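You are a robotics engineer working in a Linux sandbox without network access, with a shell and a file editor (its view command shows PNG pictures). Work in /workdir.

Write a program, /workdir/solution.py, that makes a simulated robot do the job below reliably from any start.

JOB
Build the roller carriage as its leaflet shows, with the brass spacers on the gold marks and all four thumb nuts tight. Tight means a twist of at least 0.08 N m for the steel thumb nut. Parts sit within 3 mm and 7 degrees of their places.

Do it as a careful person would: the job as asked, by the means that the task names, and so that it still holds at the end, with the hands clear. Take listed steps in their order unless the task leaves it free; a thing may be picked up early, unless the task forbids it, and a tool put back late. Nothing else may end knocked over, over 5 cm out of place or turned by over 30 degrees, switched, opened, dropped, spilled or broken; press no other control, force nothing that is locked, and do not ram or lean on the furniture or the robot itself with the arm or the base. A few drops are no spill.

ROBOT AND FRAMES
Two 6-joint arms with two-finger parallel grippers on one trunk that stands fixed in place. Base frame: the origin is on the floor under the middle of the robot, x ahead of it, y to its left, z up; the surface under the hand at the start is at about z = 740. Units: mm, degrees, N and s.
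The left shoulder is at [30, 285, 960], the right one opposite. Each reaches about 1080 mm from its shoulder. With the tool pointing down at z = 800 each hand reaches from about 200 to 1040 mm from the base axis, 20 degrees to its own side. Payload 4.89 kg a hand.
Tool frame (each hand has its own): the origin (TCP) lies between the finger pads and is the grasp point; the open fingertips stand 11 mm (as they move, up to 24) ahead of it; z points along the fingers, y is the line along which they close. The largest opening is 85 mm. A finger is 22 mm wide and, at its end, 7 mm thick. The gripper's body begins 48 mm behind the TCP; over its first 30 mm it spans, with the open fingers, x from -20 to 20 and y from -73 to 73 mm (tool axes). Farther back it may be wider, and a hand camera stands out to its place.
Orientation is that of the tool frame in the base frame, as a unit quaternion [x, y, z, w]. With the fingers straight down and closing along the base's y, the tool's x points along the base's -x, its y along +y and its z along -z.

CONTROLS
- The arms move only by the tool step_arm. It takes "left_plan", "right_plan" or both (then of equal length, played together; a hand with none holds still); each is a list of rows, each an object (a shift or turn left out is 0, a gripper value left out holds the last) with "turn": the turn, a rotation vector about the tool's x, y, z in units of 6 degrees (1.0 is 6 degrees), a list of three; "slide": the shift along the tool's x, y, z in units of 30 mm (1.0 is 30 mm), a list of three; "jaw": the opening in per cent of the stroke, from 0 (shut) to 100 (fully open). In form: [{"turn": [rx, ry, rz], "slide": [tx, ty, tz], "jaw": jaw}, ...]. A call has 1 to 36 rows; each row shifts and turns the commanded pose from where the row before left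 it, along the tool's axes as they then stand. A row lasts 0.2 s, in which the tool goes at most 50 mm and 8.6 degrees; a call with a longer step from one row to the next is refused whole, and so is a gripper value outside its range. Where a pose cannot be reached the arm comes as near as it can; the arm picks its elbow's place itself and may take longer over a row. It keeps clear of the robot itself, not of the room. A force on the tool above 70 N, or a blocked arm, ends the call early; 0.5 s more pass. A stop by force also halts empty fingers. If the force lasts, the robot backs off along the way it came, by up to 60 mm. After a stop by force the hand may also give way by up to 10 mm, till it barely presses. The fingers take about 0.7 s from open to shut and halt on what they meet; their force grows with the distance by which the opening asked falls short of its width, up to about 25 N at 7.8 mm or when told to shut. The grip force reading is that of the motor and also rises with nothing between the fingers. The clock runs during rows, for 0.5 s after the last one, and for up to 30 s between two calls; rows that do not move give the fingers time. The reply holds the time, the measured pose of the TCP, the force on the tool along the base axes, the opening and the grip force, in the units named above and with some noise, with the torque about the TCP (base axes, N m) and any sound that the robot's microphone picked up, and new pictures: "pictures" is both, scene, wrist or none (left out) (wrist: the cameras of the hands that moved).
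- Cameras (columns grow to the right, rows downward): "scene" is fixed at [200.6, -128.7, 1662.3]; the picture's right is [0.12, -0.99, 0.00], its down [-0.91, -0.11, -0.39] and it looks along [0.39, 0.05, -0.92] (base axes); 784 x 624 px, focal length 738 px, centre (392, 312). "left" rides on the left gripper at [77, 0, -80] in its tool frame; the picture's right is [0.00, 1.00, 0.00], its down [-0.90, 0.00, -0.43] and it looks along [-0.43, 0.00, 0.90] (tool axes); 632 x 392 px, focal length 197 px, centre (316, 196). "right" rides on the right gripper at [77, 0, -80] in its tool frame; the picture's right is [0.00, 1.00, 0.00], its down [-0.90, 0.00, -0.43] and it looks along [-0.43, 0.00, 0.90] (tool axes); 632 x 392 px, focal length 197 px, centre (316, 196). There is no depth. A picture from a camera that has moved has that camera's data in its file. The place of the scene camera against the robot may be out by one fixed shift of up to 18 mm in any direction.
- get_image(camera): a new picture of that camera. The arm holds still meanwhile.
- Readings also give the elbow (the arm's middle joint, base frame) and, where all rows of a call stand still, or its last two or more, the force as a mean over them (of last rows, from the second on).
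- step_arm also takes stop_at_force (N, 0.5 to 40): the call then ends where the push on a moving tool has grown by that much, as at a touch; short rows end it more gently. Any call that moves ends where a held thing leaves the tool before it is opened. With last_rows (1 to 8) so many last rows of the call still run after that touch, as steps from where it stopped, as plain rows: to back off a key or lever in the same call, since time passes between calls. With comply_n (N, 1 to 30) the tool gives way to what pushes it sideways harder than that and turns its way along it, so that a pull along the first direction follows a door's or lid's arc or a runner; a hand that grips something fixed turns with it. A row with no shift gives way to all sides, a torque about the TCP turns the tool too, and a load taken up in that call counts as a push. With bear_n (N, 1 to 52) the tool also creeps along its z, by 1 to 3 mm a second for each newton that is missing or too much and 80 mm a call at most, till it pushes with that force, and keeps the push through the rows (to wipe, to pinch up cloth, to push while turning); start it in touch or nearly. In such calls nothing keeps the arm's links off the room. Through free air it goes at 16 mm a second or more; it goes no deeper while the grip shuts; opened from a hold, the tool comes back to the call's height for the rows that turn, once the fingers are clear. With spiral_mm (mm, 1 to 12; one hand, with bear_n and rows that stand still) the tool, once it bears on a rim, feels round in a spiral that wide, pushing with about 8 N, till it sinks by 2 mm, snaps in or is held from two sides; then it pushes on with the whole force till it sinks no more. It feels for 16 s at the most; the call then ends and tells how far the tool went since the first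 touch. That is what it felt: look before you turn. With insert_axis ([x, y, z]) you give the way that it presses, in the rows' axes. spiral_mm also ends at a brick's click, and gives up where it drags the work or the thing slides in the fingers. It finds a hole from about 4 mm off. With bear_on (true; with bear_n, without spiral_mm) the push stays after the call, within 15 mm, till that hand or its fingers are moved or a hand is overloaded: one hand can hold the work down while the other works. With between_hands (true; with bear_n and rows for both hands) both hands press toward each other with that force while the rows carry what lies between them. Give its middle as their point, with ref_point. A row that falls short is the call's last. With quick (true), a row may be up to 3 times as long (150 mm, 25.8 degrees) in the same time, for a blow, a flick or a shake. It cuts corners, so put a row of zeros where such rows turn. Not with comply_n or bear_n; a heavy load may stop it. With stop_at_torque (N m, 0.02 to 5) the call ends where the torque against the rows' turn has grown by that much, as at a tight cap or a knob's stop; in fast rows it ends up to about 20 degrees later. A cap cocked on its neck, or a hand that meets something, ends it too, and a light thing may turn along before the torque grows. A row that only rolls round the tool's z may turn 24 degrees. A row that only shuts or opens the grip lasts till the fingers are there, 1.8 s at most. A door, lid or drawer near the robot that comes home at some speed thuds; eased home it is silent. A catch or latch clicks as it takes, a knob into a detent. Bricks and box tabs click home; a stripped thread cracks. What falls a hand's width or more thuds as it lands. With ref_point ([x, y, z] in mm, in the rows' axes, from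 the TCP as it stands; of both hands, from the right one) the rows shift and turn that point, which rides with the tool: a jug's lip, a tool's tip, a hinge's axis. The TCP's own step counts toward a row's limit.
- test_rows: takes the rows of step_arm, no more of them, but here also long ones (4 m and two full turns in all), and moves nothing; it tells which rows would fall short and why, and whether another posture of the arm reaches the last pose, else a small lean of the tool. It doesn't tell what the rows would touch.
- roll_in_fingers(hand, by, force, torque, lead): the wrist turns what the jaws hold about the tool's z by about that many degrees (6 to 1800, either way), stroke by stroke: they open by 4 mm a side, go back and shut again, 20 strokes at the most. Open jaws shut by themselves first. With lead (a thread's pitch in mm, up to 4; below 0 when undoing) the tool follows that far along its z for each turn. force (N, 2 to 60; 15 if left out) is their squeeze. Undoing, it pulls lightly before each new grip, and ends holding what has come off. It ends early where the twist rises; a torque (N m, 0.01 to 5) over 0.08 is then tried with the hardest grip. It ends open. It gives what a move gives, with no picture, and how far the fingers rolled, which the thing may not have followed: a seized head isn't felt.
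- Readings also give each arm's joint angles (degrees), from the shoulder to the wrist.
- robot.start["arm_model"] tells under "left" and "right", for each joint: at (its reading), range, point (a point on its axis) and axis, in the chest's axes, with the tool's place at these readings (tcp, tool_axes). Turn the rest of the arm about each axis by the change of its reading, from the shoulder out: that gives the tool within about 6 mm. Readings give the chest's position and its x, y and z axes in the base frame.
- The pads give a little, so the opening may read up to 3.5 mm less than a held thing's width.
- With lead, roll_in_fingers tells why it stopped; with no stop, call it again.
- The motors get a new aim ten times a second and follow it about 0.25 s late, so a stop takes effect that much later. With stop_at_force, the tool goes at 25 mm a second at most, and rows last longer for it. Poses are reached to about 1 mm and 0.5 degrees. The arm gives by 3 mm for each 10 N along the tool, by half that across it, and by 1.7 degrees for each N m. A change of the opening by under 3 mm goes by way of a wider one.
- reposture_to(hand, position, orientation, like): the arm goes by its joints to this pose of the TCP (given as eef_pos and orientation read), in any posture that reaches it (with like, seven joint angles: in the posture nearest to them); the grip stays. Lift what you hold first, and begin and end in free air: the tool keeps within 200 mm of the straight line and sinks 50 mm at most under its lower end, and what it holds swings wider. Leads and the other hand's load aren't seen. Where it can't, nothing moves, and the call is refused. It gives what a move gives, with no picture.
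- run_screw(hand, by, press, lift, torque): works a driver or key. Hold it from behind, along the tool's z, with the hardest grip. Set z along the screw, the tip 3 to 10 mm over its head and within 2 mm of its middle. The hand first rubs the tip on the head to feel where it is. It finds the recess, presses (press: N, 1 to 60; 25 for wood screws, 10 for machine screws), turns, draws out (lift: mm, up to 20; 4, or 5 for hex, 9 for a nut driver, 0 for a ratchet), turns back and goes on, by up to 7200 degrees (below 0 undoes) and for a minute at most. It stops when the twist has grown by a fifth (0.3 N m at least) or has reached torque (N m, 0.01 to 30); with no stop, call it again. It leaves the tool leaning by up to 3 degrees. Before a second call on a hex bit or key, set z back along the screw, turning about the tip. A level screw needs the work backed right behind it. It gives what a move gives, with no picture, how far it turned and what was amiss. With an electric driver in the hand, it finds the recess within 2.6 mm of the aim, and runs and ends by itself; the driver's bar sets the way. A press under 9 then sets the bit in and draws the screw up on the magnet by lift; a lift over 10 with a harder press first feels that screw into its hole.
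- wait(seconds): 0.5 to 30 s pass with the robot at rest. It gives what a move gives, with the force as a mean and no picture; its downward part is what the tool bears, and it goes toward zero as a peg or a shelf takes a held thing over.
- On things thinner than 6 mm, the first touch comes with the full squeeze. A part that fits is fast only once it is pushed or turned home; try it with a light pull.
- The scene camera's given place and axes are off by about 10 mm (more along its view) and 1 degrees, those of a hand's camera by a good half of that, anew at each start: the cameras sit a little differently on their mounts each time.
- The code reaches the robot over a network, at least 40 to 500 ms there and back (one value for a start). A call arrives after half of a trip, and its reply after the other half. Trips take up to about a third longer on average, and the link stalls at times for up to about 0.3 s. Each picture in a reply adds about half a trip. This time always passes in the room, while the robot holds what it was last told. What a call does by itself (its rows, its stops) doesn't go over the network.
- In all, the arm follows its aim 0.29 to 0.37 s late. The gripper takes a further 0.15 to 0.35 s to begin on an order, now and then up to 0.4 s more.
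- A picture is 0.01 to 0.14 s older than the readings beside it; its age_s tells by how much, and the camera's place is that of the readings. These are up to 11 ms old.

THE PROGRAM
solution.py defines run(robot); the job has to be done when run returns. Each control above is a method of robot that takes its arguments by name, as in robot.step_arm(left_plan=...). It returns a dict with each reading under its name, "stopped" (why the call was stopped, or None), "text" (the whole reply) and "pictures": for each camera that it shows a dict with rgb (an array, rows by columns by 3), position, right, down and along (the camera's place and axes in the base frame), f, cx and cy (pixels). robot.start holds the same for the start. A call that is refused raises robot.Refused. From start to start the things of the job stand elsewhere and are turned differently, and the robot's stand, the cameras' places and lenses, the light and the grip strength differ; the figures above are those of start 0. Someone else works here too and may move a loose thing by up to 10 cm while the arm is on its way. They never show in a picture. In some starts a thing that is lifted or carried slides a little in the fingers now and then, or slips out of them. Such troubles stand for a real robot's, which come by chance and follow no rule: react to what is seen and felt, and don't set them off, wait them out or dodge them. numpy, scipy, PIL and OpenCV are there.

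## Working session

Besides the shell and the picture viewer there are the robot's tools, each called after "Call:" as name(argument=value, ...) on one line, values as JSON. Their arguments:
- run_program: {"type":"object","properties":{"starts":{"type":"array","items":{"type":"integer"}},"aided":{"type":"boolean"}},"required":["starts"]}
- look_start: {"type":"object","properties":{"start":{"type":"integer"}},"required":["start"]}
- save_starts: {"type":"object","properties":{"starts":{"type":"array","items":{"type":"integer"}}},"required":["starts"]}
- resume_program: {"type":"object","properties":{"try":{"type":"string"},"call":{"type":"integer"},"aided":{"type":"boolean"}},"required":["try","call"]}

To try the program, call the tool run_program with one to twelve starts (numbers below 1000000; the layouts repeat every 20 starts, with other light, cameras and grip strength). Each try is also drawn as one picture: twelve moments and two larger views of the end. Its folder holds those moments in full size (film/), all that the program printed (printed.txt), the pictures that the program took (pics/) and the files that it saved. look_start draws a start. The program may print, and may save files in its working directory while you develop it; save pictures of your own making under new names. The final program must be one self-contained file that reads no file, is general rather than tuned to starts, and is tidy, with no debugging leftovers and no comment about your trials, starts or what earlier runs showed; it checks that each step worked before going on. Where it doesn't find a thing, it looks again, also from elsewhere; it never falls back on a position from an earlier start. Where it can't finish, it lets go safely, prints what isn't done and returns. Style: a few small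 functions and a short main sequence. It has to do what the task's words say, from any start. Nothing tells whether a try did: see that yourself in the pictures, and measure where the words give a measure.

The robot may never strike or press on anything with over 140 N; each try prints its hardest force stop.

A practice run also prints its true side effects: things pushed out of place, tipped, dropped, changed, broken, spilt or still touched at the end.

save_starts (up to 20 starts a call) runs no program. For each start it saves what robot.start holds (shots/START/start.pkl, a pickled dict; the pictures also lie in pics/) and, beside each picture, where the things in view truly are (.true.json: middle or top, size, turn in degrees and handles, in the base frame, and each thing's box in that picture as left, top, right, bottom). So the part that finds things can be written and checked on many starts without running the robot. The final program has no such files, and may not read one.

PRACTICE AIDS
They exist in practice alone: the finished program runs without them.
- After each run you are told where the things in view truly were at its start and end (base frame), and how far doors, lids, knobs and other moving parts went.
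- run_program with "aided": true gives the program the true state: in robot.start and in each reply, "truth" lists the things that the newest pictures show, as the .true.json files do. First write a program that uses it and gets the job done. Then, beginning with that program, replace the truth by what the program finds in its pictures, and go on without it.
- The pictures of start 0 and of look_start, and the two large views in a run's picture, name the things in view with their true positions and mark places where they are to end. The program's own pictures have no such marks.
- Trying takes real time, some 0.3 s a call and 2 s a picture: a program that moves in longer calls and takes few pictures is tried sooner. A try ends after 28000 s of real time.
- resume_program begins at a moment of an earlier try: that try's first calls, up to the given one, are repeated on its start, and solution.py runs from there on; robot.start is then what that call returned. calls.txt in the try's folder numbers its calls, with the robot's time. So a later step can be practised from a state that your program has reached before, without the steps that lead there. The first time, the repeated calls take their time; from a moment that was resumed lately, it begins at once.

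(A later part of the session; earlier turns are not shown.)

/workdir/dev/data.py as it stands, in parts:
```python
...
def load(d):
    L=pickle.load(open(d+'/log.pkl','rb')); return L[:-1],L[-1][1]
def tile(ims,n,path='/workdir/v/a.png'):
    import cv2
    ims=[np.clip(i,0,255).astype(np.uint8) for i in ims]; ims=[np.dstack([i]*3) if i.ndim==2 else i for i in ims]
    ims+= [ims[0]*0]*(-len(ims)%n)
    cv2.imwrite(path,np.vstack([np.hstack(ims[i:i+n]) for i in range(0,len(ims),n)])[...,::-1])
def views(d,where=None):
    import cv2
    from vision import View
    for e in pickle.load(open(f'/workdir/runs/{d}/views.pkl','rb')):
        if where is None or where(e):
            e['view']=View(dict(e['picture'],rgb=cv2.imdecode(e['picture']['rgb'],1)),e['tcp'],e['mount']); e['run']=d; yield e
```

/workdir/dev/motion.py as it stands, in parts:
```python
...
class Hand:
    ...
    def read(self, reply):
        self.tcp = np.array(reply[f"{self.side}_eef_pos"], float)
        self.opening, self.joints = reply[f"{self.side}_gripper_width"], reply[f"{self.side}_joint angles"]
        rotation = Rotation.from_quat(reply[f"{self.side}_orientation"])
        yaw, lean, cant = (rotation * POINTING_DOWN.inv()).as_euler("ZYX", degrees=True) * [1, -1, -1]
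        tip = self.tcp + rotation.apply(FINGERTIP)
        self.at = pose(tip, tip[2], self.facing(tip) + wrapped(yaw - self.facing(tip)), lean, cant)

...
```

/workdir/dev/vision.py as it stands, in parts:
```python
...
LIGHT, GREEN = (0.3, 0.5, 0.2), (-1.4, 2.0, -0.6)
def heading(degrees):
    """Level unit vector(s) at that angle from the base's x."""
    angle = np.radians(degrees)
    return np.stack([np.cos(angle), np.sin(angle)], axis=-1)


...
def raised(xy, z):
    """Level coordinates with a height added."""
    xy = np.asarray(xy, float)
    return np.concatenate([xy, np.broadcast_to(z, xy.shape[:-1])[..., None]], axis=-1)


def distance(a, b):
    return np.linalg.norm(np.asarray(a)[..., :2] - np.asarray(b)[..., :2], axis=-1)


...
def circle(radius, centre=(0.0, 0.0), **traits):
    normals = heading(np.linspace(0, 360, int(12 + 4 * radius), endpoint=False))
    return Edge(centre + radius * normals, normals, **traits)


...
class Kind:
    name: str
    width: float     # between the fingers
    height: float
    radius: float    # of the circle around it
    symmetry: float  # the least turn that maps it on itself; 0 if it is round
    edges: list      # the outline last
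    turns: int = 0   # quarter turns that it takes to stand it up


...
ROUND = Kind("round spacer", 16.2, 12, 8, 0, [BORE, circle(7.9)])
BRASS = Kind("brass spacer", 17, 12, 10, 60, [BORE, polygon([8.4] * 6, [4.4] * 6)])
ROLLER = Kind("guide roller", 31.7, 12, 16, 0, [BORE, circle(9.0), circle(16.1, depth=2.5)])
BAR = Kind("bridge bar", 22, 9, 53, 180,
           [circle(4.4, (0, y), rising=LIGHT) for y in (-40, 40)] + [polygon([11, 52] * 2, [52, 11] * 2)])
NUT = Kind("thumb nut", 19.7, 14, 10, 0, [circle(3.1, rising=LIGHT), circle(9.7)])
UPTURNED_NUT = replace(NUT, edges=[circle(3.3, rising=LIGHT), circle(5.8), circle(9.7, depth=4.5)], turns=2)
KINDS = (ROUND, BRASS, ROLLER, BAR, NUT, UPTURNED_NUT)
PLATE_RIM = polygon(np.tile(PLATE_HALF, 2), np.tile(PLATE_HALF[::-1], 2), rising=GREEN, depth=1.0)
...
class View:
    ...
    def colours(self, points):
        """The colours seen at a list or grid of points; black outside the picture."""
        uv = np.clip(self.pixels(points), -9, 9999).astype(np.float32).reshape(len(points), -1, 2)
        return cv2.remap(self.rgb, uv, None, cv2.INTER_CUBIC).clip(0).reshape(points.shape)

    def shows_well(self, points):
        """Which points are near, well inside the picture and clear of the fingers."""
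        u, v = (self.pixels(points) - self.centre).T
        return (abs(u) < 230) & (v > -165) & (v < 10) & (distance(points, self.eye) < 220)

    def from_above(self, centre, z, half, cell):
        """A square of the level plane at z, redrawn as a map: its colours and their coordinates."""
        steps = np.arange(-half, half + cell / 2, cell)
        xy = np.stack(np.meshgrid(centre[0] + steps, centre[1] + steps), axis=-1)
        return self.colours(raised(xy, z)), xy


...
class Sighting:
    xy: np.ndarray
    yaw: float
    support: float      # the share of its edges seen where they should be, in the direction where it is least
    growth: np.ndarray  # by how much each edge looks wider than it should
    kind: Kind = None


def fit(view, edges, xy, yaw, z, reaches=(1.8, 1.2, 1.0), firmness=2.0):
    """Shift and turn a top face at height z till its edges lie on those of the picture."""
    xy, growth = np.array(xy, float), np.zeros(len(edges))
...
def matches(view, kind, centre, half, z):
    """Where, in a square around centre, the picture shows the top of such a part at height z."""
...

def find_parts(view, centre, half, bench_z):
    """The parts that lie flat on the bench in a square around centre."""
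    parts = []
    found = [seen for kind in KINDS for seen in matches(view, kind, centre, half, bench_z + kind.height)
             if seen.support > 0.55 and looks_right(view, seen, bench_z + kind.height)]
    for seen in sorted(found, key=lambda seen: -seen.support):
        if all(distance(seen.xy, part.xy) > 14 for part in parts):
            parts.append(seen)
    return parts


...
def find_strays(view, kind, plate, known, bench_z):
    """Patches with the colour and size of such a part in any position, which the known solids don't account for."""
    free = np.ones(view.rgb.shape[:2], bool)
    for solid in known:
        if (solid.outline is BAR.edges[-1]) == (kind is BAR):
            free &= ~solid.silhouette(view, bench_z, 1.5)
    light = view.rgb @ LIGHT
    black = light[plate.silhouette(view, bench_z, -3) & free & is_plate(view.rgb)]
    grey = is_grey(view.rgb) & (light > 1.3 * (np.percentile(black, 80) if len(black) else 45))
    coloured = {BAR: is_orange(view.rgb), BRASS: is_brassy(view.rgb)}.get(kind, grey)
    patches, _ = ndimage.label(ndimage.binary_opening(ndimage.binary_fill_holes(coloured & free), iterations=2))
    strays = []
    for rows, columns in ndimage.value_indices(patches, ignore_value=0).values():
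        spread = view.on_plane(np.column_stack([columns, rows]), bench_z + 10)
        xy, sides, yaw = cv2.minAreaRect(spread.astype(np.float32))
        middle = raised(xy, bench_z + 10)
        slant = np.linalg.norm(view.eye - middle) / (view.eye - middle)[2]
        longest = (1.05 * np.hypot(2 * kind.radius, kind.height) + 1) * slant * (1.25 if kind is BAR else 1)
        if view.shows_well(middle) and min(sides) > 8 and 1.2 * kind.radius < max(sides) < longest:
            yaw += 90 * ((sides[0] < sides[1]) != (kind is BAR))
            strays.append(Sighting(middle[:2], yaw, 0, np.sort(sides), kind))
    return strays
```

```bash
cd /workdir && cat dev/job.py
```

```text
from motion import *

# ---------------------------------------------------------------- finding things

TRAVEL = STUD_TOP + 12  # height of the fingertips over the bench on the way
LOOKOUTS = [((430, 0), 0), ((610, 0), 20), ((520, -200), 15), ((520, 200), 15), ((330, -100), 0)]  # place, lean
CAMERA_OFFSET = 77.0
CALIBRATION_POSES = [  # yaw, lean, cant; the plate's middle from the fingertips, in the tool's axes
    ((-50, 0, 0), (57, 60, 86)), ((-100, 0, 0), (57, 0, 64)), ((-30, 0, 15), (57, 0, 86)), ((20, 18, 0), (57, 0, 96)),
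    ((70, 0, -15), (57, 0, 86)), ((140, 0, 0), (57, 0, 64)), ((80, 0, 0), (57, -60, 86))]


class Workplace:
    """The hands and what they have seen: the bench, the plate and the loose parts."""

    def __init__(self, robot):
        self.hands = [Hand(robot, side) for side in ARM_BASES]
        self.hand = self.hands[0]
        self.bench_z = NOMINAL_BENCH_Z
        self.spots = np.empty((0, 2))  # places where the bench is bare
        self.plate = None
        self.parts = []
        self.mounted = []  # steps of the leaflet
        self.trails = {}  # for each kind of part, the places where one may have been lost

    def on_plate(self, xy):
        return self.plate.xy + turned(xy, self.plate.yaw)

    def close_up(self, xy):
        """Look for the plate from above that place. Gives the picture, or None if it isn't in it."""
        self.hand.travel(self.hand.reaching(xy + (72, 0), self.bench_z + 160, 0))
        view = self.hand.look()
        plate = find_plate(view, self.bench_z, self.plate)
        self.plate = plate or self.plate
        return plate and view

    def survey(self):
        """Look over the bench from high up till the plate is found. Gives a close picture of it."""
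        guesses, bare = [], False
        for xy, lean in LOOKOUTS:
            self.hand.travel(pose(xy, CLEAR_Z, 0, lean))
            view = self.hand.look()
            rgb, grid = view.from_above((600, 0), self.bench_z, 600, 5)
            bare |= ndimage.binary_erosion(is_bench(rgb), iterations=3)
            self.spots = grid[::8, ::8][bare[::8, ::8]]
            guesses = sorted(guesses + [spot_plate(view, self.bench_z)], key=lambda guess: guess[0])
            if len(guesses) > 1 and (view := self.close_up(guesses.pop()[1])):
                return view
        raise Trouble("the plate is nowhere to be seen")

    def calibrate_camera(self):
        """Learn how the working hand's camera sits, from views of the plate from all sides."""
        hand = self.hand
        mirror = np.sign(-hand.base[1])
        hand.open_to(0)
        for _ in range(3):
            views = [self.plate and self.close_up(self.plate.xy) or self.survey()]
            for angles, offset in CALIBRATION_POSES:
                goal = pose(self.plate.xy, self.bench_z + PLATE_THICKNESS, *np.multiply(angles, (mirror, 1, mirror)))
                goal[:3] -= attitude(goal).apply(np.multiply(offset, (1, mirror, 1)))
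                hand.move(goal)
                views.append(hand.look())
            mount, bench_z, xy, yaw = calibrate(views, self.plate, self.bench_z)
            plates = [fit_plate(view, xy, yaw, bench_z) for view in views]
            if np.median([plate.support for plate in plates]) > 0.25 and all(
                    distance(plate.xy, xy) < 1.5 for plate in plates):
                hand.mount, self.bench_z, self.plate.xy, self.plate.yaw = mount, bench_z, xy, yaw
                return
        raise Trouble("the views of the plate don't agree")

    def hand_for(self, xy):
        """The hand to work there, ready for it and with the other one out of its way."""
        best = min(self.hands, key=lambda hand: max(distance(xy, hand.base), UPRIGHT_REACH))
        if best is not self.hand:
            self.hand.park()
            self.hand = best
        if best.mount is None:
            self.calibrate_camera()
        return best

    def look_over(self, place):
        """Bring the hand above a place on the plate, square to it and with the camera over it. Gives the picture."""
        hand, xy = self.hand, self.on_plate(place)
        outward = [place * (1, 0), place * (0, 1)] if place[1] else [(0, -1), (0, 1)]
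        aside = min((wrapped(self.plate.yaw + bearing(way) - hand.facing(xy)) for way in outward), key=abs)
        _, _, z, _, lean, _ = pose(xy, self.bench_z, 0) if hand.taken_at is None else hand.taken_at
        hand.travel(pose(xy, z + TRAVEL, hand.facing(xy) + aside, lean), step=30)
        hand.settle()
        return hand.look()

    def check_plate(self, place):
        """Measure the plate anew from above that place, or else from farther off. Gives the picture from the place."""
        view = self.look_over(place)
        plate = max((fit_plate(view, self.plate.xy, self.plate.yaw, self.bench_z, REACHES[first:]) for first in (0, 2)),
                    key=lambda seen: seen.support)
        if plate.support > 0.25:
            self.plate = plate
            return view
        if not self.close_up(self.plate.xy):
            self.survey()
        return self.look_over(place)

    def solids(self):
        """The plate, then all that is known to be on it and around it."""
        plate = self.plate
        return ([Solid(outline, plate.xy, plate.yaw, PLATE_THICKNESS) for outline in [PLATE_RIM] + GOLD_MARKS]
                + [Solid(circle(4, stud), plate.xy, plate.yaw, STUD_TOP) for stud in STUDS]
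                + [Solid(step.kind.edges[-1], self.on_plate(step.place), plate.yaw, step.seat + step.kind.height)
                   for step in self.mounted]
                + [Solid(part.kind.edges[-1], part.xy, part.yaw, part.kind.height) for part in self.parts])

    def heights(self, xy):
        return np.max([solid.height * solid.covers(xy) for solid in self.solids()], axis=0)

    def note_parts(self, view, centre, half):
        seen = find_parts(view, centre, half, self.bench_z)
        self.parts = seen + [old for old in self.parts if all(distance(old.xy, new.xy) > 14 for new in seen)]
        return seen

    def note_trail(self, kind, places):
        self.trails[kind] = [*self.trails.get(kind, []), *places]

    def off_trail(self, kind, xy):
        return np.min([distance(xy, place) for place in self.trails.get(kind, [self.plate.xy])], axis=0)

    def strays(self, view, kind):
        """What may be a lost part in the picture. Only the small ones roll far."""
        plate, *known = self.solids()
        return [stray for stray in find_strays(view, kind, plate, known, self.bench_z)
                if self.off_trail(kind, stray.xy) < (90 if kind in (ROLLER, BAR) else 400)]

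    def examine(self, view, kind):
        """Look straight down on what may be a lost part in the picture. Gives the first that lies awry, or None."""
        for guess in self.strays(view, kind) if kind in self.trails else []:
            hand = self.hand_for(guess.xy)
            yaw = hand.homeward(guess.xy)
            hand.travel(pose(guess.xy + CAMERA_OFFSET * heading(yaw), self.bench_z + TRAVEL + 15, yaw))
            close = hand.look()
            self.note_parts(close, guess.xy, 100)
            for stray in self.strays(close, kind):
                if distance(stray.xy, guess.xy) < 20:
                    toppled = kind is not BAR and not self.heights(stray.xy + circle(kind.radius).points).any()
                    return replace(stray, kind=replace(kind, symmetry=180, turns=int(toppled)))

    def stray_on_plate(self, kind):
        return self.examine(self.close_up(self.plate.xy) or self.survey(), kind)

    def search(self, kind, askew):
        """Pictures of the whole bench, beginning where such a part is most likely to be."""
        spots = self.spots[distance(self.spots, self.plate.xy) < 520]
        while len(spots):
            spot = spots[self.off_trail(kind, spots).argmin()]
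            hand = self.hand if distance(spot, self.hand.base) < UPRIGHT_REACH + 60 else self.hand_for(spot)
            hand.travel(hand.reaching(spot, self.bench_z + 136, hand.facing(spot) + askew) + pose((0, 0), 0, 0, 8))
            view = hand.look()
            yield view
            spots = spots[(distance(spots, spot) > 45) & ~view.shows_well(raised(spots, self.bench_z))]
        yield self.close_up(self.plate.xy) or self.survey()

    def locate(self, kind):
        """A loose part of that kind, in whatever position. If none is known, the bench is searched twice over."""
        views = (view for askew in (0, 40) for view in self.search(kind, askew))
        while not (known := [part for part in self.parts if part.kind.name == kind.name]):
            if not (view := next(views, None)):
                raise Failure(f"no {kind.name} is to be seen")
            self.note_parts(view, view.eye, 260)
            if stray := self.examine(view, kind):
                return stray
        return max(known, key=lambda part: part.support)


# ---------------------------------------------------------------- taking parts from the bench

def grip_pose(work, hand, view, part):
    """The yaw, and the shift along the fingers' width, that leave the most room for the hand around the part."""
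    kind, facing, ground = part.kind, hand.facing(part.xy), ground_under(work, part)
    tips = [(x, side * (kind.width / 2 + y), 2) for x in range(-12, 13, 4) for y in range(7, 22, 3) for side in (-1, 1)]
    knuckles = [(x, side * (kind.width / 2 + y), 36) for x in range(-20, 21, 5) for y in range(5, 46, 5)
                for side in (-1, 1)]
    line_of_sight = [(-x, y, STUD_TOP) for x in (45, 60) for y in (-15, 0, 15)]
    underside = np.array(knuckles + tips + line_of_sight)
    options = np.array([(facing + wrapped(part.yaw + turn - facing, 180), shift)
                        for turn in range(0, 180, 10) for shift in (0, -3, 3, -6, 6)])
    places = np.array([part.xy + turned(underside[:, :2] + (shift, 0), yaw) for yaw, shift in options])
    heights, (yaws, shifts) = work.heights(places), options.T
    unknown = (heights == 0) & ~is_bench(view.colours(raised(places, work.bench_z)))
    askew = abs(wrapped(part.yaw + 90 - yaws, kind.symmetry or 10))
    cost = ((heights > ground + underside[:, 2]).sum(1) / 10 + unknown[:, len(knuckles):].mean(1) + abs(shifts) / 100
            + (askew if kind is BAR else 0.4 * (askew > 1))
            + abs(yaws - facing) / (900 if distance(part.xy, hand.base) < UPRIGHT_REACH else 100))
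    return options[cost.argmin()]


def ground_under(work, part):
    return 0 if part.kind in KINDS else np.median(work.heights(part.xy + circle(5).points))


def look_at(work, hand, part):
    """See the part afresh from where the hand is. Gives the picture and the new sighting."""
    view = hand.look()
    work.parts.remove(part)
    for seen in work.note_parts(view, part.xy, 120):
        if seen.kind is part.kind and distance(seen.xy, part.xy) < 8:
            return view, seen
    raise Trouble(f"the {part.kind.name} isn't as it was seen before")


def pick(work, hand, part):
    """Grip a part that lies flat on the bench. Gives a picture of its surroundings."""
    facing = hand.facing(part.xy)
    yaw = facing + wrapped(part.yaw + 90 - facing, part.kind.symmetry or 10)
    hand.travel(hand.reaching(part.xy, work.bench_z + TRAVEL, yaw))
    view, part = look_at(work, hand, part)
    yaw, shift = grip_pose(work, hand, view, part)
    hand.travel(hand.reaching(part.xy + shift * heading(yaw), work.bench_z + 30, yaw), step=12)
    _, closer = look_at(work, hand, part)
    yaw += wrapped(closer.yaw - part.yaw, 60) if part.kind.symmetry else 0
    hand.move(hand.reaching(closer.xy + shift * heading(yaw), work.bench_z + 22, yaw), step=3)
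    low = work.bench_z + 2.2 + 11 * heading(hand.aim[4])[1]
    if hand.lower_to(low, step=2.5) and hand.at[2] > low + 2.5:
        raise Trouble(f"something is in the way of the {part.kind.name}")
    work.parts.remove(closer)
    hand.grip(part.kind)
    return view


def pick_stray(work, hand, part):
    """Grip a part that lies awry, as deep down as the fingers get. Gives a picture of its surroundings."""
    view = hand.look()
    yaw, shift = grip_pose(work, hand, view, part)
    hand.travel(hand.reaching(part.xy + shift * heading(yaw), work.bench_z + TRAVEL, yaw))
    hand.settle()
    if hand.lower_to(work.bench_z + ground_under(work, part) + 2, step=3):
        hand.shift(z=1)
    hand.grip(part.kind)
    return view


def free_spot(work, hand, view, part):
    """A bare spot near the part, far from the bench's edges, where the plate isn't in the way of a leaning hand."""
    rgb, xy = view.from_above(part.xy, work.bench_z, 240, 3)
    room = 3 * ndimage.distance_transform_edt(np.pad(is_bench(rgb), 1))[1:-1:3, 1:-1:3].ravel()
    xy = xy[::3, ::3].reshape(-1, 2)
    inland = (distance(xy[:, None], work.spots) < 150).sum(1)
    plate = np.array([turned(work.plate.xy - spot, -hand.homeward(spot)) for spot in xy])
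    unfit = (abs(plate) < (250, 135)).all(1) * part.kind.turns + (abs(distance(xy, hand.base) - 650) > 220)
    return xy[(2 * room.clip(0, part.kind.radius + 32) + inland - distance(xy, part.xy) / 10 - 50 * unfit).argmax()]


def tip_over(work, hand, kind):
    """Give the part between the open fingers quarter turns: take it leaning one way, let it go leaning the other."""
    xy, yaw = hand.aim[:2], hand.aim[3]
    for _ in range(kind.turns):
        hand.move(pose(xy + 5 * heading(yaw), work.bench_z + 14, yaw, 30))
        hand.lower_to(work.bench_z + 7.5, step=1.5)
        hand.grip(kind)
        hand.shift(z=12, step=6)
        hand.move(pose(xy, hand.aim[2], yaw, -60), swing=5)
        hand.lower_to(work.bench_z + 11, step=1.5)
        hand.release(FINGER_ROOM + 14)
        xy = xy - 3 * heading(yaw)
    hand.move(pose(xy, work.bench_z + TRAVEL, yaw))


def rescue(work, hand, part):
    """Move a part that lies awry to a free spot and stand it up there."""
    view = (pick if part.kind in KINDS else pick_stray)(work, hand, part)
    spot = free_spot(work, hand, view, part)
    hand.rise_to(work.bench_z + TRAVEL)
    hand.travel(pose(spot, work.bench_z + 35, hand.homeward(spot), hand.aim[4]), step=30)
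    hand.lower_to(work.bench_z + 2)
    hand.release()
    tip_over(work, hand, part.kind)
    return spot


def fetch(work, kind, stray):
    """Take up a part of that kind, the right way up, once the stray one (if any) is on the bench again."""
    for _ in range(6):
        part, stray = stray or work.locate(kind), None
        hand = work.hand_for(part.xy)
        hand.open_to(kind.width + FINGER_ROOM)
        if part.kind is kind:
            pick(work, hand, part)
            return hand.rise_to(hand.at[2] + TRAVEL)
        print(f"Putting a fallen {kind.name} right.")
        work.note_trail(kind, [rescue(work, hand, part)])
    raise Trouble(f"the {kind.name} doesn't stand up")


# ---------------------------------------------------------------- putting parts on

@dataclass
class Step:
    kind: Kind
    place: np.ndarray  # in the plate's axes
    seat: float        # height of the part's underside over the bench


LEAFLET = ([Step(ROUND, stud, 10) for stud in STUDS[:2]] + [Step(BRASS, stud, 10) for stud in STUDS[2:]]
           + [Step(ROLLER, stud, 22) for stud in STUDS] + [Step(BAR, stud * (1, 0), 34) for stud in STUDS[::2]]
           + [Step(NUT, stud, 49) for stud in STUDS])


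def held_part(work, hand, view, kind):
    """Where the picture shows the part in the fingers."""
    top = hand.at[2] - hand.taken_at[2] + work.bench_z + kind.height
    guesses = [(hand.at[:2], hand.at[3] + 90)] + [(seen.xy, seen.yaw) for seen in matches(view, kind, hand.at, 12, top)]
    part = max((fit(view, kind.edges, xy, yaw, top) for xy, yaw in guesses), key=lambda seen: seen.support)
    if not hand.holds(kind) or part.support < 0.3:
        raise Trouble(f"the {kind.name} has slipped")
    return part


def line_up(work, hand, step):
    """Bring the held part's hole, or a bar's two, just above the studs."""
    view = work.check_plate(step.place * (0.7 if step.kind is BAR else 1))  # a bar would hide the plate's rim
    part = held_part(work, hand, view, step.kind)
    turn = wrapped(work.plate.yaw - part.yaw, 180) if step.kind is BAR else 0
    xy = work.on_plate(step.place) + turned(hand.at[:2] - part.xy, turn)
    hand.move(pose(xy, hand.taken_at[2] + STUD_TOP + 8, hand.at[3] + turn, hand.aim[4]), step=1.5, swing=2)


def slide_on(hand, step):
    """Lower the held part to its seat; false if it sticks. On a stud's tip it is eased off, then felt into place."""
    seat = hand.taken_at[2] + step.seat
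    for attempt in range(7):
        if not (hand.lower_to(seat - 4.5, step=1.5) if step.kind is NUT else hand.lower_to(seat - 7, step=2.5)):
            raise Trouble(f"the {step.kind.name} finds no seat")
        if attempt == 3 and hand.at[2] > seat + 5:
            hand.send([{}], bear_n=6, spiral_mm=3, insert_axis=attitude(hand.at).inv().apply(-UP).tolist())
        if hand.at[2] <= seat + 5:
            return True
        hand.shift(z=1.5, step=0.6)
    return False


def is_seated(work, step):
    """Feel whether a part that got away over its place has landed in it."""
    hand = work.hand_for(work.on_plate(step.place))
    hand.open_to(step.kind.width + 10)
    work.look_over(step.place)
    if hand.lower_to(work.bench_z + step.seat + 3, step=3):
        return False
    hand.open_to(0)
    seated = hand.holds(step.kind)
    hand.release(10)
    return seated


def mount(work, step):
    """Fetch a part and put it in its place. If one has just been lost, the plate is checked for it first."""
    lost_along, work.hand.lost_along, stray = work.hand.lost_along, None, None
    if lost_along is not None:
        work.note_trail(step.kind, lost_along)
        stray = work.stray_on_plate(step.kind)
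        if not stray and distance(lost_along[-1], work.on_plate(step.place)) < 40 and is_seated(work, step):
            return
        let_go(work)
    fetch(work, step.kind, stray)
    for _ in range(2):
        line_up(work, work.hand, step)
        if slide_on(work.hand, step):
            return work.hand.release(10)
    raise Trouble(f"the {step.kind.name} doesn't go on")


def let_go(work):
    """Lift the working hand off the work, after it has put what it still holds back where that was."""
    hand, back = work.hand, work.hand.taken_at
    hand.rise_to(work.bench_z + TRAVEL, step=12)
    if back is not None:
        hand.travel(pose(back, back[2] + 25, *back[3:]), step=30)
        hand.lower_to(back[2], step=3)
        hand.release()
        hand.rise_to(work.bench_z + TRAVEL)


# ---------------------------------------------------------------- tightening

STROKE = 300.0      # degrees that the wrist turns a nut in one grip
PITCH = 1.0
THREAD_TURNS = 6
TIGHT = 0.18        # N m


def regrip_nut(hand, xy, z, yaw, opening):
    hand.open_to(NUT.width + 9)
    if hand.aim[4:].any():
        hand.move(pose(xy, z, hand.aim[3]))
    hand.move(pose(xy, z, yaw), swing=23.5)
    hand.open_to(opening)


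def tighten(work, step):
    """Run the nut down stroke by stroke, then turn it slowly with a hard grip till it resists."""
    hand = work.hand_for(work.on_plate(step.place))
    hand.open_to(NUT.width + 9)
    work.check_plate(step.place)
    xy, z = work.on_plate(step.place), work.bench_z + step.seat - 1
    hand.move(pose(xy, work.bench_z + STUD_TOP + 8, hand.aim[3]), step=2)
    if hand.lower_to(z, step=3):
        raise Trouble("the fingers don't get around the thumb nut")
    run_down = 0
    for _ in range(14):
        regrip_nut(hand, xy, z, hand.facing(xy) + STROKE / 2, NUT.width - 4)
        start = hand.at[3]
        hand.shift(z=-PITCH * STROKE / 360, yaw=-STROKE, swing=23.5, stop_at_torque=0.09)
        run_down += start - hand.at[3]
        if run_down > 360 * THREAD_TURNS - 120:
            break
    resisted = 0
    for _ in range(8):
        regrip_nut(hand, xy, z, hand.facing(xy), 0)
        resisted += hand.shift(yaw=-105, swing=3, stop_at_torque=TIGHT)
        if resisted == 2:
            break
    hand.open_to(NUT.width + 9)
    if resisted < 2:
        raise Trouble("the thumb nut doesn't get tight")


# ---------------------------------------------------------------- the job

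def insist(action, work, step, tries):
    for _ in range(tries):
        try:
            let_go(work)
            return action(work, step)
        except Trouble as trouble:
            print(f"Trying again: {trouble}.")
    raise Failure(f"{tries} tries with the {step.kind.name} were in vain")


def withdraw(work):
    with suppress(Trouble):
        let_go(work)
    with suppress(Trouble):
        work.hand.park()


def run(robot):
    work, steps = Workplace(robot), list(LEAFLET)
    try:
        for hand in reversed(work.hands):
            hand.rise_to(CLEAR_Z)
        work.hands[1].park()
        work.calibrate_camera()
        while steps:
            insist(mount, work, steps[0], tries=12)
            work.mounted.append(steps[0])
            if steps[0].kind is NUT:
                insist(tighten, work, steps[0], tries=3)
            steps.pop(0)
    except (Trouble, Failure, robot.Refused) as reason:
        print(f"Stopped: {reason}. Not done: {', '.join(step.kind.name for step in steps)}.")
    withdraw(work)
```

```bash
cd /workdir && cat dev/t14.py dev/data.py dev/t10.py dev/x_tip.py dev/lg.sh dev/ev.sh; ls runs; nproc
```

```text
# upright vs upturned nut
from data import *; from vision import *; import vision
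np.set_printoptions(suppress=True, precision=2, linewidth=220)
S=[]
for r in ['012_start8','018_start7','018_start15','017_start10','017_start17','017_start19','016_start25','017_start22']:
    for e in views(r,lambda e:e['mount'] is not None and e['taken_at'] is None and e['truth']):
        for t in e['truth']:
            c=np.array(t['centre'],float)
            if 'nut' in t['name'] and t['centre'][2]==747 and e['view'].shows_well(c) or 'nut' in t['name'] and t['centre'][2]==747 and distance(c,e['at'])<5: S.append((e['view'],c,t['tilt'],distance(c,e['at'])<5,e['bench_z']))
import random; random.seed(1); S=[s for s in S if s[2] or s[3] or random.random()<.25]
def sc(k,s): return max([m.support for m in matches(s[0],k,s[1],6,s[4]+14)]+[0])
A=np.array([sc(NUT,s) for s in S]); up=np.array([s[2]>90 for s in S]); close=np.array([s[3] for s in S])
for b,c,d in [(3.3,5.8,4.5),(3.3,5.8,5),(3.3,5.8,6),(3.3,5.8,4),(3.1,6,5),(3.5,6,5)]:
    K=replace(NUT,edges=[circle(b,rising=LIGHT),circle(c),circle(9.7,depth=d)]); B=np.array([sc(K,s) for s in S])
    G=np.median([m.growth for s in S if s[2] for m in matches(s[0],K,s[1],6,s[4]+14)],0)
    print(b,c,d,G,'upturned: sup',np.percentile(B[up],[0,20,50]),'margin close',np.sort((B-A)[up&close])[:3],'far',np.sort((B-A)[up&~close])[:3],'| upright close',np.sort((A-B)[~up&close])[:3],'far',np.sort((A-B)[~up&~close])[:3])
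print(up.sum(),(up&close).sum(),len(S))
import pickle,glob,numpy as np,re
RUNS=sorted(glob.glob('/workdir/runs/00[89]_start*'),key=lambda s:int(s.split('start')[1]))
def load(d):
    L=pickle.load(open(d+'/log.pkl','rb')); return L[:-1],L[-1][1]
def tile(ims,n,path='/workdir/v/a.png'):
    import cv2
    ims=[np.clip(i,0,255).astype(np.uint8) for i in ims]; ims=[np.dstack([i]*3) if i.ndim==2 else i for i in ims]
    ims+= [ims[0]*0]*(-len(ims)%n)
    cv2.imwrite(path,np.vstack([np.hstack(ims[i:i+n]) for i in range(0,len(ims),n)])[...,::-1])
def views(d,where=None):
    import cv2
    from vision import View
    for e in pickle.load(open(f'/workdir/runs/{d}/views.pkl','rb')):
        if where is None or where(e):
            e['view']=View(dict(e['picture'],rgb=cv2.imdecode(e['picture']['rgb'],1)),e['tcp'],e['mount']); e['run']=d; yield e
from data import *; from vision import *
ims=[]
for r in ('018_start7','018_start15'):
  for e in views(r,lambda e:e['step'] and e['stack'][-2]=='run'):
    v=e['view']; n=[t for t in e['truth'] if e['step'][0] in t['name']]; n=min(n,key=lambda t:distance(t['centre'],e['step'][1]))
    if not (n['tilt']==90 or n['tilt']==180 and 'nut' in n['name']) or e['step'][2]==3: continue
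    u=v.pixels(np.array(n['centre'],float)).round().astype(int)
    c=cv2.getRectSubPix(v.rgb,(56,56),tuple(map(float,u))); ims.append(cv2.resize(c,(168,168),interpolation=cv2.INTER_CUBIC)*1.2)
tile(ims,10)

def _job(robot):
    work = Workplace(robot)
    for hand in reversed(work.hands): hand.rise_to(CLEAR_Z)
    work.hands[1].park(); work.calibrate_camera()
    rng = np.random.default_rng(int(work.plate.xy[0]))
    for kind, times in [(NUT, 2), (ROUND, 1), (BRASS, 1), (NUT, 1), (ROUND, 1), (BRASS, 1), (NUT, 3)]:
        try:
            hand = pick(work, work.locate(kind, NEAR_SIDE)); set_down(work); xy = hand.aim[:2]
            tip_over(work, times)
            _S['step'] = (kind.name, xy, times)
            hand.open_to(36)
            hand.travel(pose(xy + rng.uniform(-50, 50, 2), work.bench_z + 136, hand.facing(xy), 8)); hand.look()
            t = min((t for t in _S['truth'] if kind.name in t['name']), key=lambda t: distance(t['centre'], xy))
            print(kind.name, times, xy, np.round(t['centre'] - raised(xy, 740.)), t['yaw'], t['tilt']); xy = np.array(t['centre'][:2])
            y0 = hand.facing(xy) + rng.uniform(-40, 40)
            for yaw, off, z in [(y0 - 90, 0, 72), (y0, 77, 72), (y0, 0, 72), (y0 + 90, 0, 72)]:
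                hand.travel(pose(xy + off * heading(yaw), work.bench_z + z, yaw)); hand.look()
        except Trouble as e: print(e); let_go(work)
_run = _job
#!/bin/bash
# lg.sh run from to : compact log between calls
awk -v a=$2 -v b=$3 '{n=substr($1,2)+0} n>=a&&n<=b' runs/$1/log.txt | sed "s/; the commanded.*//; s/the force on the tool changed by as much as was asked/FORCE/; s/(right hand)://; s/(left hand)://; s/{'pictures': 'wrist'}/PIC/; s/'stop_at_//; s/\.0\([],]\)/\1/g; s/  */ /g; s/('plate[^)]*), //" | cut -c1-${4:-190}
#!/bin/bash
# ev.sh run... : troubles with the truth next to them
for r in "$@"; do echo "== $r"; awk '/ T \[/{t=$0} / ! /{k=$1; if(k!=p){print substr($0,1,110); if($0~/slipped|left the tool|missed|seat/) print t}; p=k}' runs/$r/log.txt | sed "s/\.0\([],]\)/\1/g; s/  */ /g; s/('plate[^)]*), //" | cut -c1-220; done
002_start1
003_start0
004_start0
005_start0
006_start0
007_start0
008_start1
008_start12
008_start13
008_start6
009_start11
009_start16
009_start18
009_start2
009_start3
009_start4
009_start5
009_start9
010_start6
010_start8
011_start6
011_start9
012_start11
012_start8
013_start10
013_start14
013_start15
013_start17
013_start19
013_start22
013_start25
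013_start7
014_start25
015_start25
016_start25
016_start7
017_start10
017_start14
017_start15
017_start17
017_start19
017_start22
018_start15
018_start7
2
```

```bash
cd /workdir && cat > dev/t15.py <<'E'
# crops upright vs upturned nut; cache
from data import *; from vision import *; import vision, os
np.set_printoptions(suppress=True, precision=2, linewidth=220)
S=[]
for r in ['012_start8','012_start11','013_start10','013_start14','013_start15','013_start17','013_start19','013_start22','013_start7','018_start7','018_start15','017_start10','017_start17','017_start19','016_start25','017_start22','016_start7']:
    if not os.path.exists(f'/workdir/runs/{r}/views.pkl'): continue
    for e in views(r,lambda e:e['mount'] is not None and e['taken_at'] is None and e['truth']):
        for t in e['truth']:
            c=np.array(t['centre'],float)
            if 'nut' in t['name'] and t['centre'][2]==747 and (e['view'].shows_well(c) or distance(c,e['at'])<8): S.append((e['view'],c,t['tilt'],distance(c,e['at'])<8,e['bench_z'],r,e['at']))
import random; random.seed(1); S=[s for s in S if s[2] or s[3] or random.random()<.15]
pickle.dump(S,open('/tmp/nuts.pkl','wb'))
def crop(s):
    v=s[0]; rgb,_=v.from_above(s[1],754,16,0.2); return rgb*1.1
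up=[s for s in S if s[2]>90]; ok=[s for s in S if s[2]<90 and s[3]]
print([(s[5],s[3],round(s[6][2])) for s in up], len(ok))
tile([crop(s) for s in up[:24]]+[crop(s) for s in ok[::max(1,len(ok)//16)][:16]],8)
E
python3 dev/t15.py
```

```text
[('012_start8', np.False_, 876), ('012_start8', np.True_, 811), ('012_start8', np.True_, 769), ('012_start8', np.False_, 874), ('012_start8', np.False_, 875), ('012_start8', np.True_, 810), ('012_start8', np.True_, 769), ('018_start7', np.False_, 875), ('018_start7', np.True_, 811), ('018_start7', np.False_, 811), ('018_start7', np.True_, 812), ('018_start7', np.True_, 811), ('018_start7', np.False_, 812), ('018_start7', np.False_, 876), ('018_start7', np.True_, 813), ('018_start7', np.True_, 771)] 75
```

View /workdir/v/a.png

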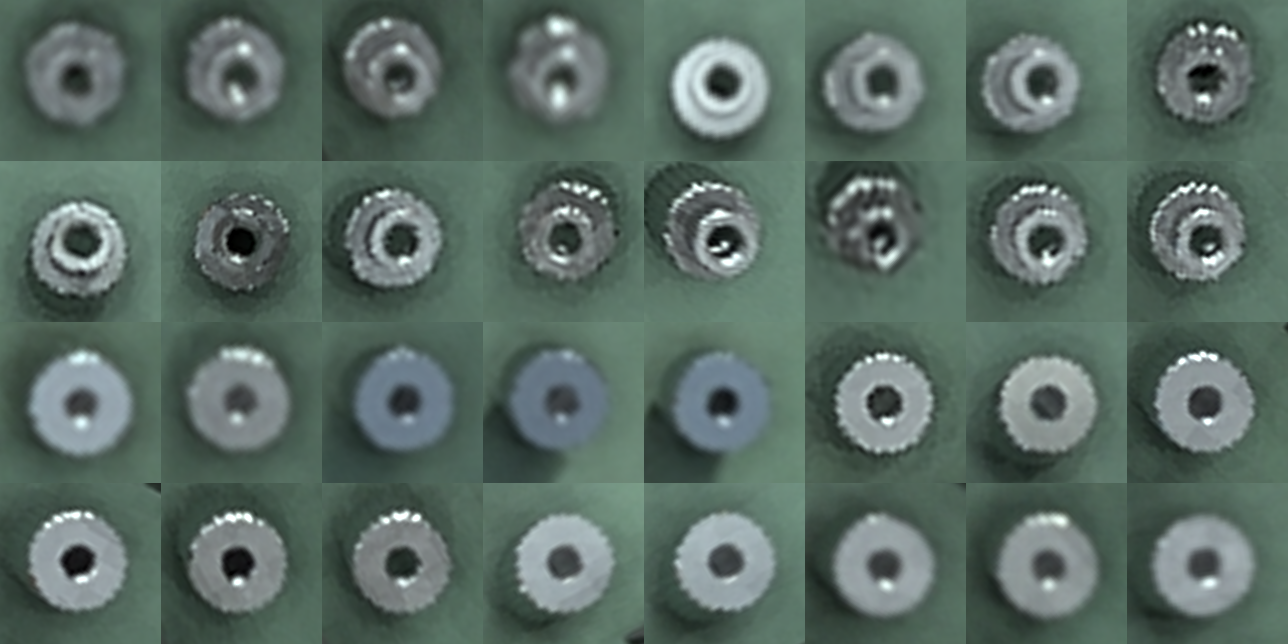

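```bash
cd /workdir && cat > dev/t16.py <<'E'
from data import *; from vision import *; import vision, os
np.set_printoptions(suppress=True, precision=3, linewidth=220)
S=pickle.load(open('/tmp/nuts.pkl','rb'))
R=[]
for s in S:
    v=s[0]; top=s[4]+14
    ms=[max(matches(v,k,s[1],6,top),key=lambda m:m.support,default=None) for k in (NUT,UPTURNED_NUT,ROUND)]
    m=max([m for m in ms[:2] if m],key=lambda m:m.support,default=None)
    if not m: print('none',s[2],s[3],s[5]); continue
    f=[]
    for radii in ([6.5],[5.5,6.5,7.5],[6,7]):
        L=np.array([v.colours(raised(m.xy+r*heading(np.arange(0,360,10)),top))@LIGHT for r in radii])
        L=ndimage.uniform_filter1d(L,3,axis=1,mode='wrap')
        f.append((L.std(1)/L.mean()).mean())
    R.append([s[2]>90,s[3],s[6][2]-740,*[m.support if m else 0 for m in ms],*f])
R=np.array(R,float)
print(R[R[:,0]>0])
for c in (0,1):
    A=R[(R[:,0]==0)&(R[:,1]==c)]; print(len(A)); print(np.percentile(A[:,3:],[0,5,50,95,99,100],axis=0))
E
python3 dev/t16.py
```

```text
[[  1.      0.    135.931   0.764   0.703   0.509   0.06    0.058   0.058]
 [  1.      1.     71.      0.704   0.593   0.536   0.149   0.144   0.145]
 [  1.      1.     29.4     0.72    0.63    0.441   0.184   0.172   0.179]
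 [  1.      0.    133.837   0.534   0.49    0.428   0.195   0.196   0.192]
 [  1.      0.    134.536   0.836   0.81    0.66    0.082   0.089   0.09 ]
 [  1.      1.     70.2     0.746   0.65    0.516   0.133   0.125   0.129]
 [  1.      1.     28.9     0.726   0.688   0.335   0.153   0.18    0.166]
 [  1.      0.    135.137   0.729   0.687   0.434   0.11    0.134   0.114]
 [  1.      1.     71.3     0.716   0.748   0.689   0.295   0.233   0.258]
 [  1.      0.     70.901   0.692   0.621   0.437   0.27    0.219   0.225]
 [  1.      1.     72.3     0.693   0.701   0.608   0.259   0.16    0.203]
 [  1.      1.     70.7     0.639   0.665   0.38    0.154   0.176   0.195]
 [  1.      0.     71.5     0.613   0.667   0.443   0.176   0.175   0.182]
 [  1.      0.    136.134   0.611   0.57    0.436   0.393   0.312   0.345]
 [  1.      1.     72.5     0.708   0.708   0.475   0.174   0.13    0.178]
 [  1.      1.     31.4     0.671   0.434   0.549   0.268   0.237   0.246]]
30
[[0.661 0.371 0.147 0.005 0.005 0.004]
 [0.697 0.393 0.203 0.009 0.014 0.009]
 [0.885 0.474 0.37  0.024 0.028 0.025]
 [0.967 0.605 0.459 0.074 0.121 0.088]
 [0.973 0.639 0.481 0.132 0.145 0.138]
 [0.974 0.651 0.487 0.153 0.151 0.153]]
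75
[[0.693 0.381 0.126 0.007 0.01  0.007]
 [0.804 0.407 0.164 0.01  0.01  0.011]
 [0.915 0.471 0.294 0.022 0.022 0.021]
 [0.953 0.53  0.402 0.041 0.043 0.041]
 [0.959 0.571 0.425 0.052 0.054 0.053]
 [0.96  0.598 0.466 0.068 0.069 0.069]]
```

```bash
cd /workdir && cat >> dev/t16.py <<'E'
for w in (1,2,3,5):
    sc=R[:,3]-w*R[:,6]
    print(w,'close up',np.sort(sc[(R[:,0]>0)&(R[:,1]>0)])[-3:],'ok',np.sort(sc[(R[:,0]==0)&(R[:,1]>0)])[:4],'far',np.sort(sc[(R[:,0]>0)&(R[:,1]==0)])[-3:],np.sort(sc[(R[:,0]==0)&(R[:,1]==0)])[:4])
E
python3 dev/t16.py | tail -4
```

```text
1 close up [0.555 0.573 0.613] ok [0.679 0.731 0.741 0.776] far [0.619 0.704 0.754] [0.581 0.64  0.716 0.726]
2 close up [0.407 0.419 0.48 ] ok [0.666 0.696 0.714 0.753] far [0.509 0.645 0.672] [0.501 0.606 0.625 0.69 ]
3 close up [0.258 0.266 0.347] ok [0.652 0.661 0.688 0.716] far [0.399 0.585 0.59 ] [0.421 0.472 0.572 0.631]
5 close up [-0.04  -0.039  0.08 ] ok [0.579 0.591 0.625 0.632] far [0.179 0.426 0.465] [0.166 0.261 0.504 0.515]
```

```bash
cd /workdir && cat dev/t4.py && python3 - <<'E'
import re
p='dev/vision.py'; s=open(p).read()
s=s.replace('''UPTURNED_NUT = replace(NUT, edges=[circle(3.3, rising=LIGHT), circle(5.8), circle(9.7, depth=4.5)], turns=2)
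KINDS = (ROUND, BRASS, ROLLER, BAR, NUT, UPTURNED_NUT)''','''KINDS = (ROUND, BRASS, ROLLER, BAR, NUT)''')
s=s.replace('''    turns: int = 0   # quarter turns that it takes to stand it up
''','')
s=s.replace('''    kind: Kind = None

''','''    kind: Kind = None
    awry: bool = False  # whether it lies otherwise than flat on the bench
    turns: int = 0      # quarter turns that it takes to stand it up

''')
s=s.replace('''def find_parts(view, centre, half, bench_z):
    """The parts that lie flat on the bench in a square around centre."""
    parts = []
    found = [seen for kind in KINDS for''','''def is_upturned(view, nut, top):
    """Whether a close picture shows a thumb nut's collar in place of its even top."""
    light = ndimage.uniform_filter1d(view.colours(raised(nut.xy + circle(6.5).points, top)) @ LIGHT, 3, mode="wrap")
    return nut.support - 4 * light.std() / light.mean() < 0.42


def find_parts(view, kinds, centre, half, bench_z):
    """The parts of those kinds that lie flat on the bench in a square around centre."""
    parts = []
    found = [seen for kind in kinds for''')
s=s.replace("Sighting(middle[:2], yaw, 0, np.sort(sides), kind))","Sighting(middle[:2], yaw, 0, np.sort(sides), kind, awry=True))")
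open(p,'w').write(s)
E
cat > dev/t17.py <<'E'
# false positives with reduced kinds
from data import *; from vision import *; import os,sys
np.set_printoptions(suppress=True, precision=2, linewidth=220)
n=0
for r in ['012_start8','012_start11','013_start10','013_start14','013_start15','013_start17','013_start19','013_start22','013_start7','016_start25','011_start6','011_start9']:
    if not os.path.exists(f'/workdir/runs/{r}/views.pkl'): continue
    for e in views(r,lambda e:e['mount'] is not None and e['taken_at'] is None and e['truth'] and e['at'][2]>850):
        v=e['view']; n+=1
        for p in find_parts(v,[NUT],v.eye,260,e['bench_z']):
            t=min(e['truth'],key=lambda t:distance(t['centre'],p.xy))
            if not('nut' in t['name'] and distance(t['centre'],p.xy)<6): print(r,e['call'],p.xy,round(p.support,2),t['name'],t['centre'],v.shows_well(raised(p.xy,750.)))
print(n)
E
python3 dev/t17.py
```

```text
from vision import *; from data import *
import time,collections
np.set_printoptions(suppress=True,precision=2,linewidth=160)
CAL=pickle.load(open('v/cal.pkl','rb')); S=collections.defaultdict(list)
for d in RUNS:
    L,T=load(d); s=CAL[d]; P=[t for t in T if 'plate' in t['name']][0]
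    print(d[-7:],[(round(float(g[0]),2),round(distance(g[1],P['centre']))) for g in [spot_plate(View(r['pictures']['right'],r['right_eef_pos'],None),740) for t,r in L[:3]]])
    for i,(tag,r) in enumerate(L):
        if tag not in('survey','above','close'): continue
        v=View(r['pictures']['right'],r['right_eef_pos'],s[:6]); TT=r['truth']
        F=find_parts(v,v.eye,260,s[6]) if tag=='survey' else find_parts(v,v.tcp,40,s[6])
        for f in F:
            near=min(TT,key=lambda t:distance(t['centre'],f.xy))
            if distance(near['centre'],f.xy)>3 or f.kind.name not in near['name']: print('  FP',i,tag,f.kind.name,near['name'],distance(near['centre'],f.xy).round(),round(f.support,2))
            else: S[tag,f.kind.name].append(f.support)
        for t in TT:
            if any(k.name in t['name'] for k in KINDS) and not any(distance(f.xy,t['centre'])<3 for f in F) and (v.shows_well(np.array([t['centre']]))[0] if tag=='survey' else distance(t['centre'],v.tcp)<10): print('  MISS',i,tag,t['name'])
for k in sorted(S): print(k,len(S[k]),np.percentile(S[k],[0,5,50]))
46
```

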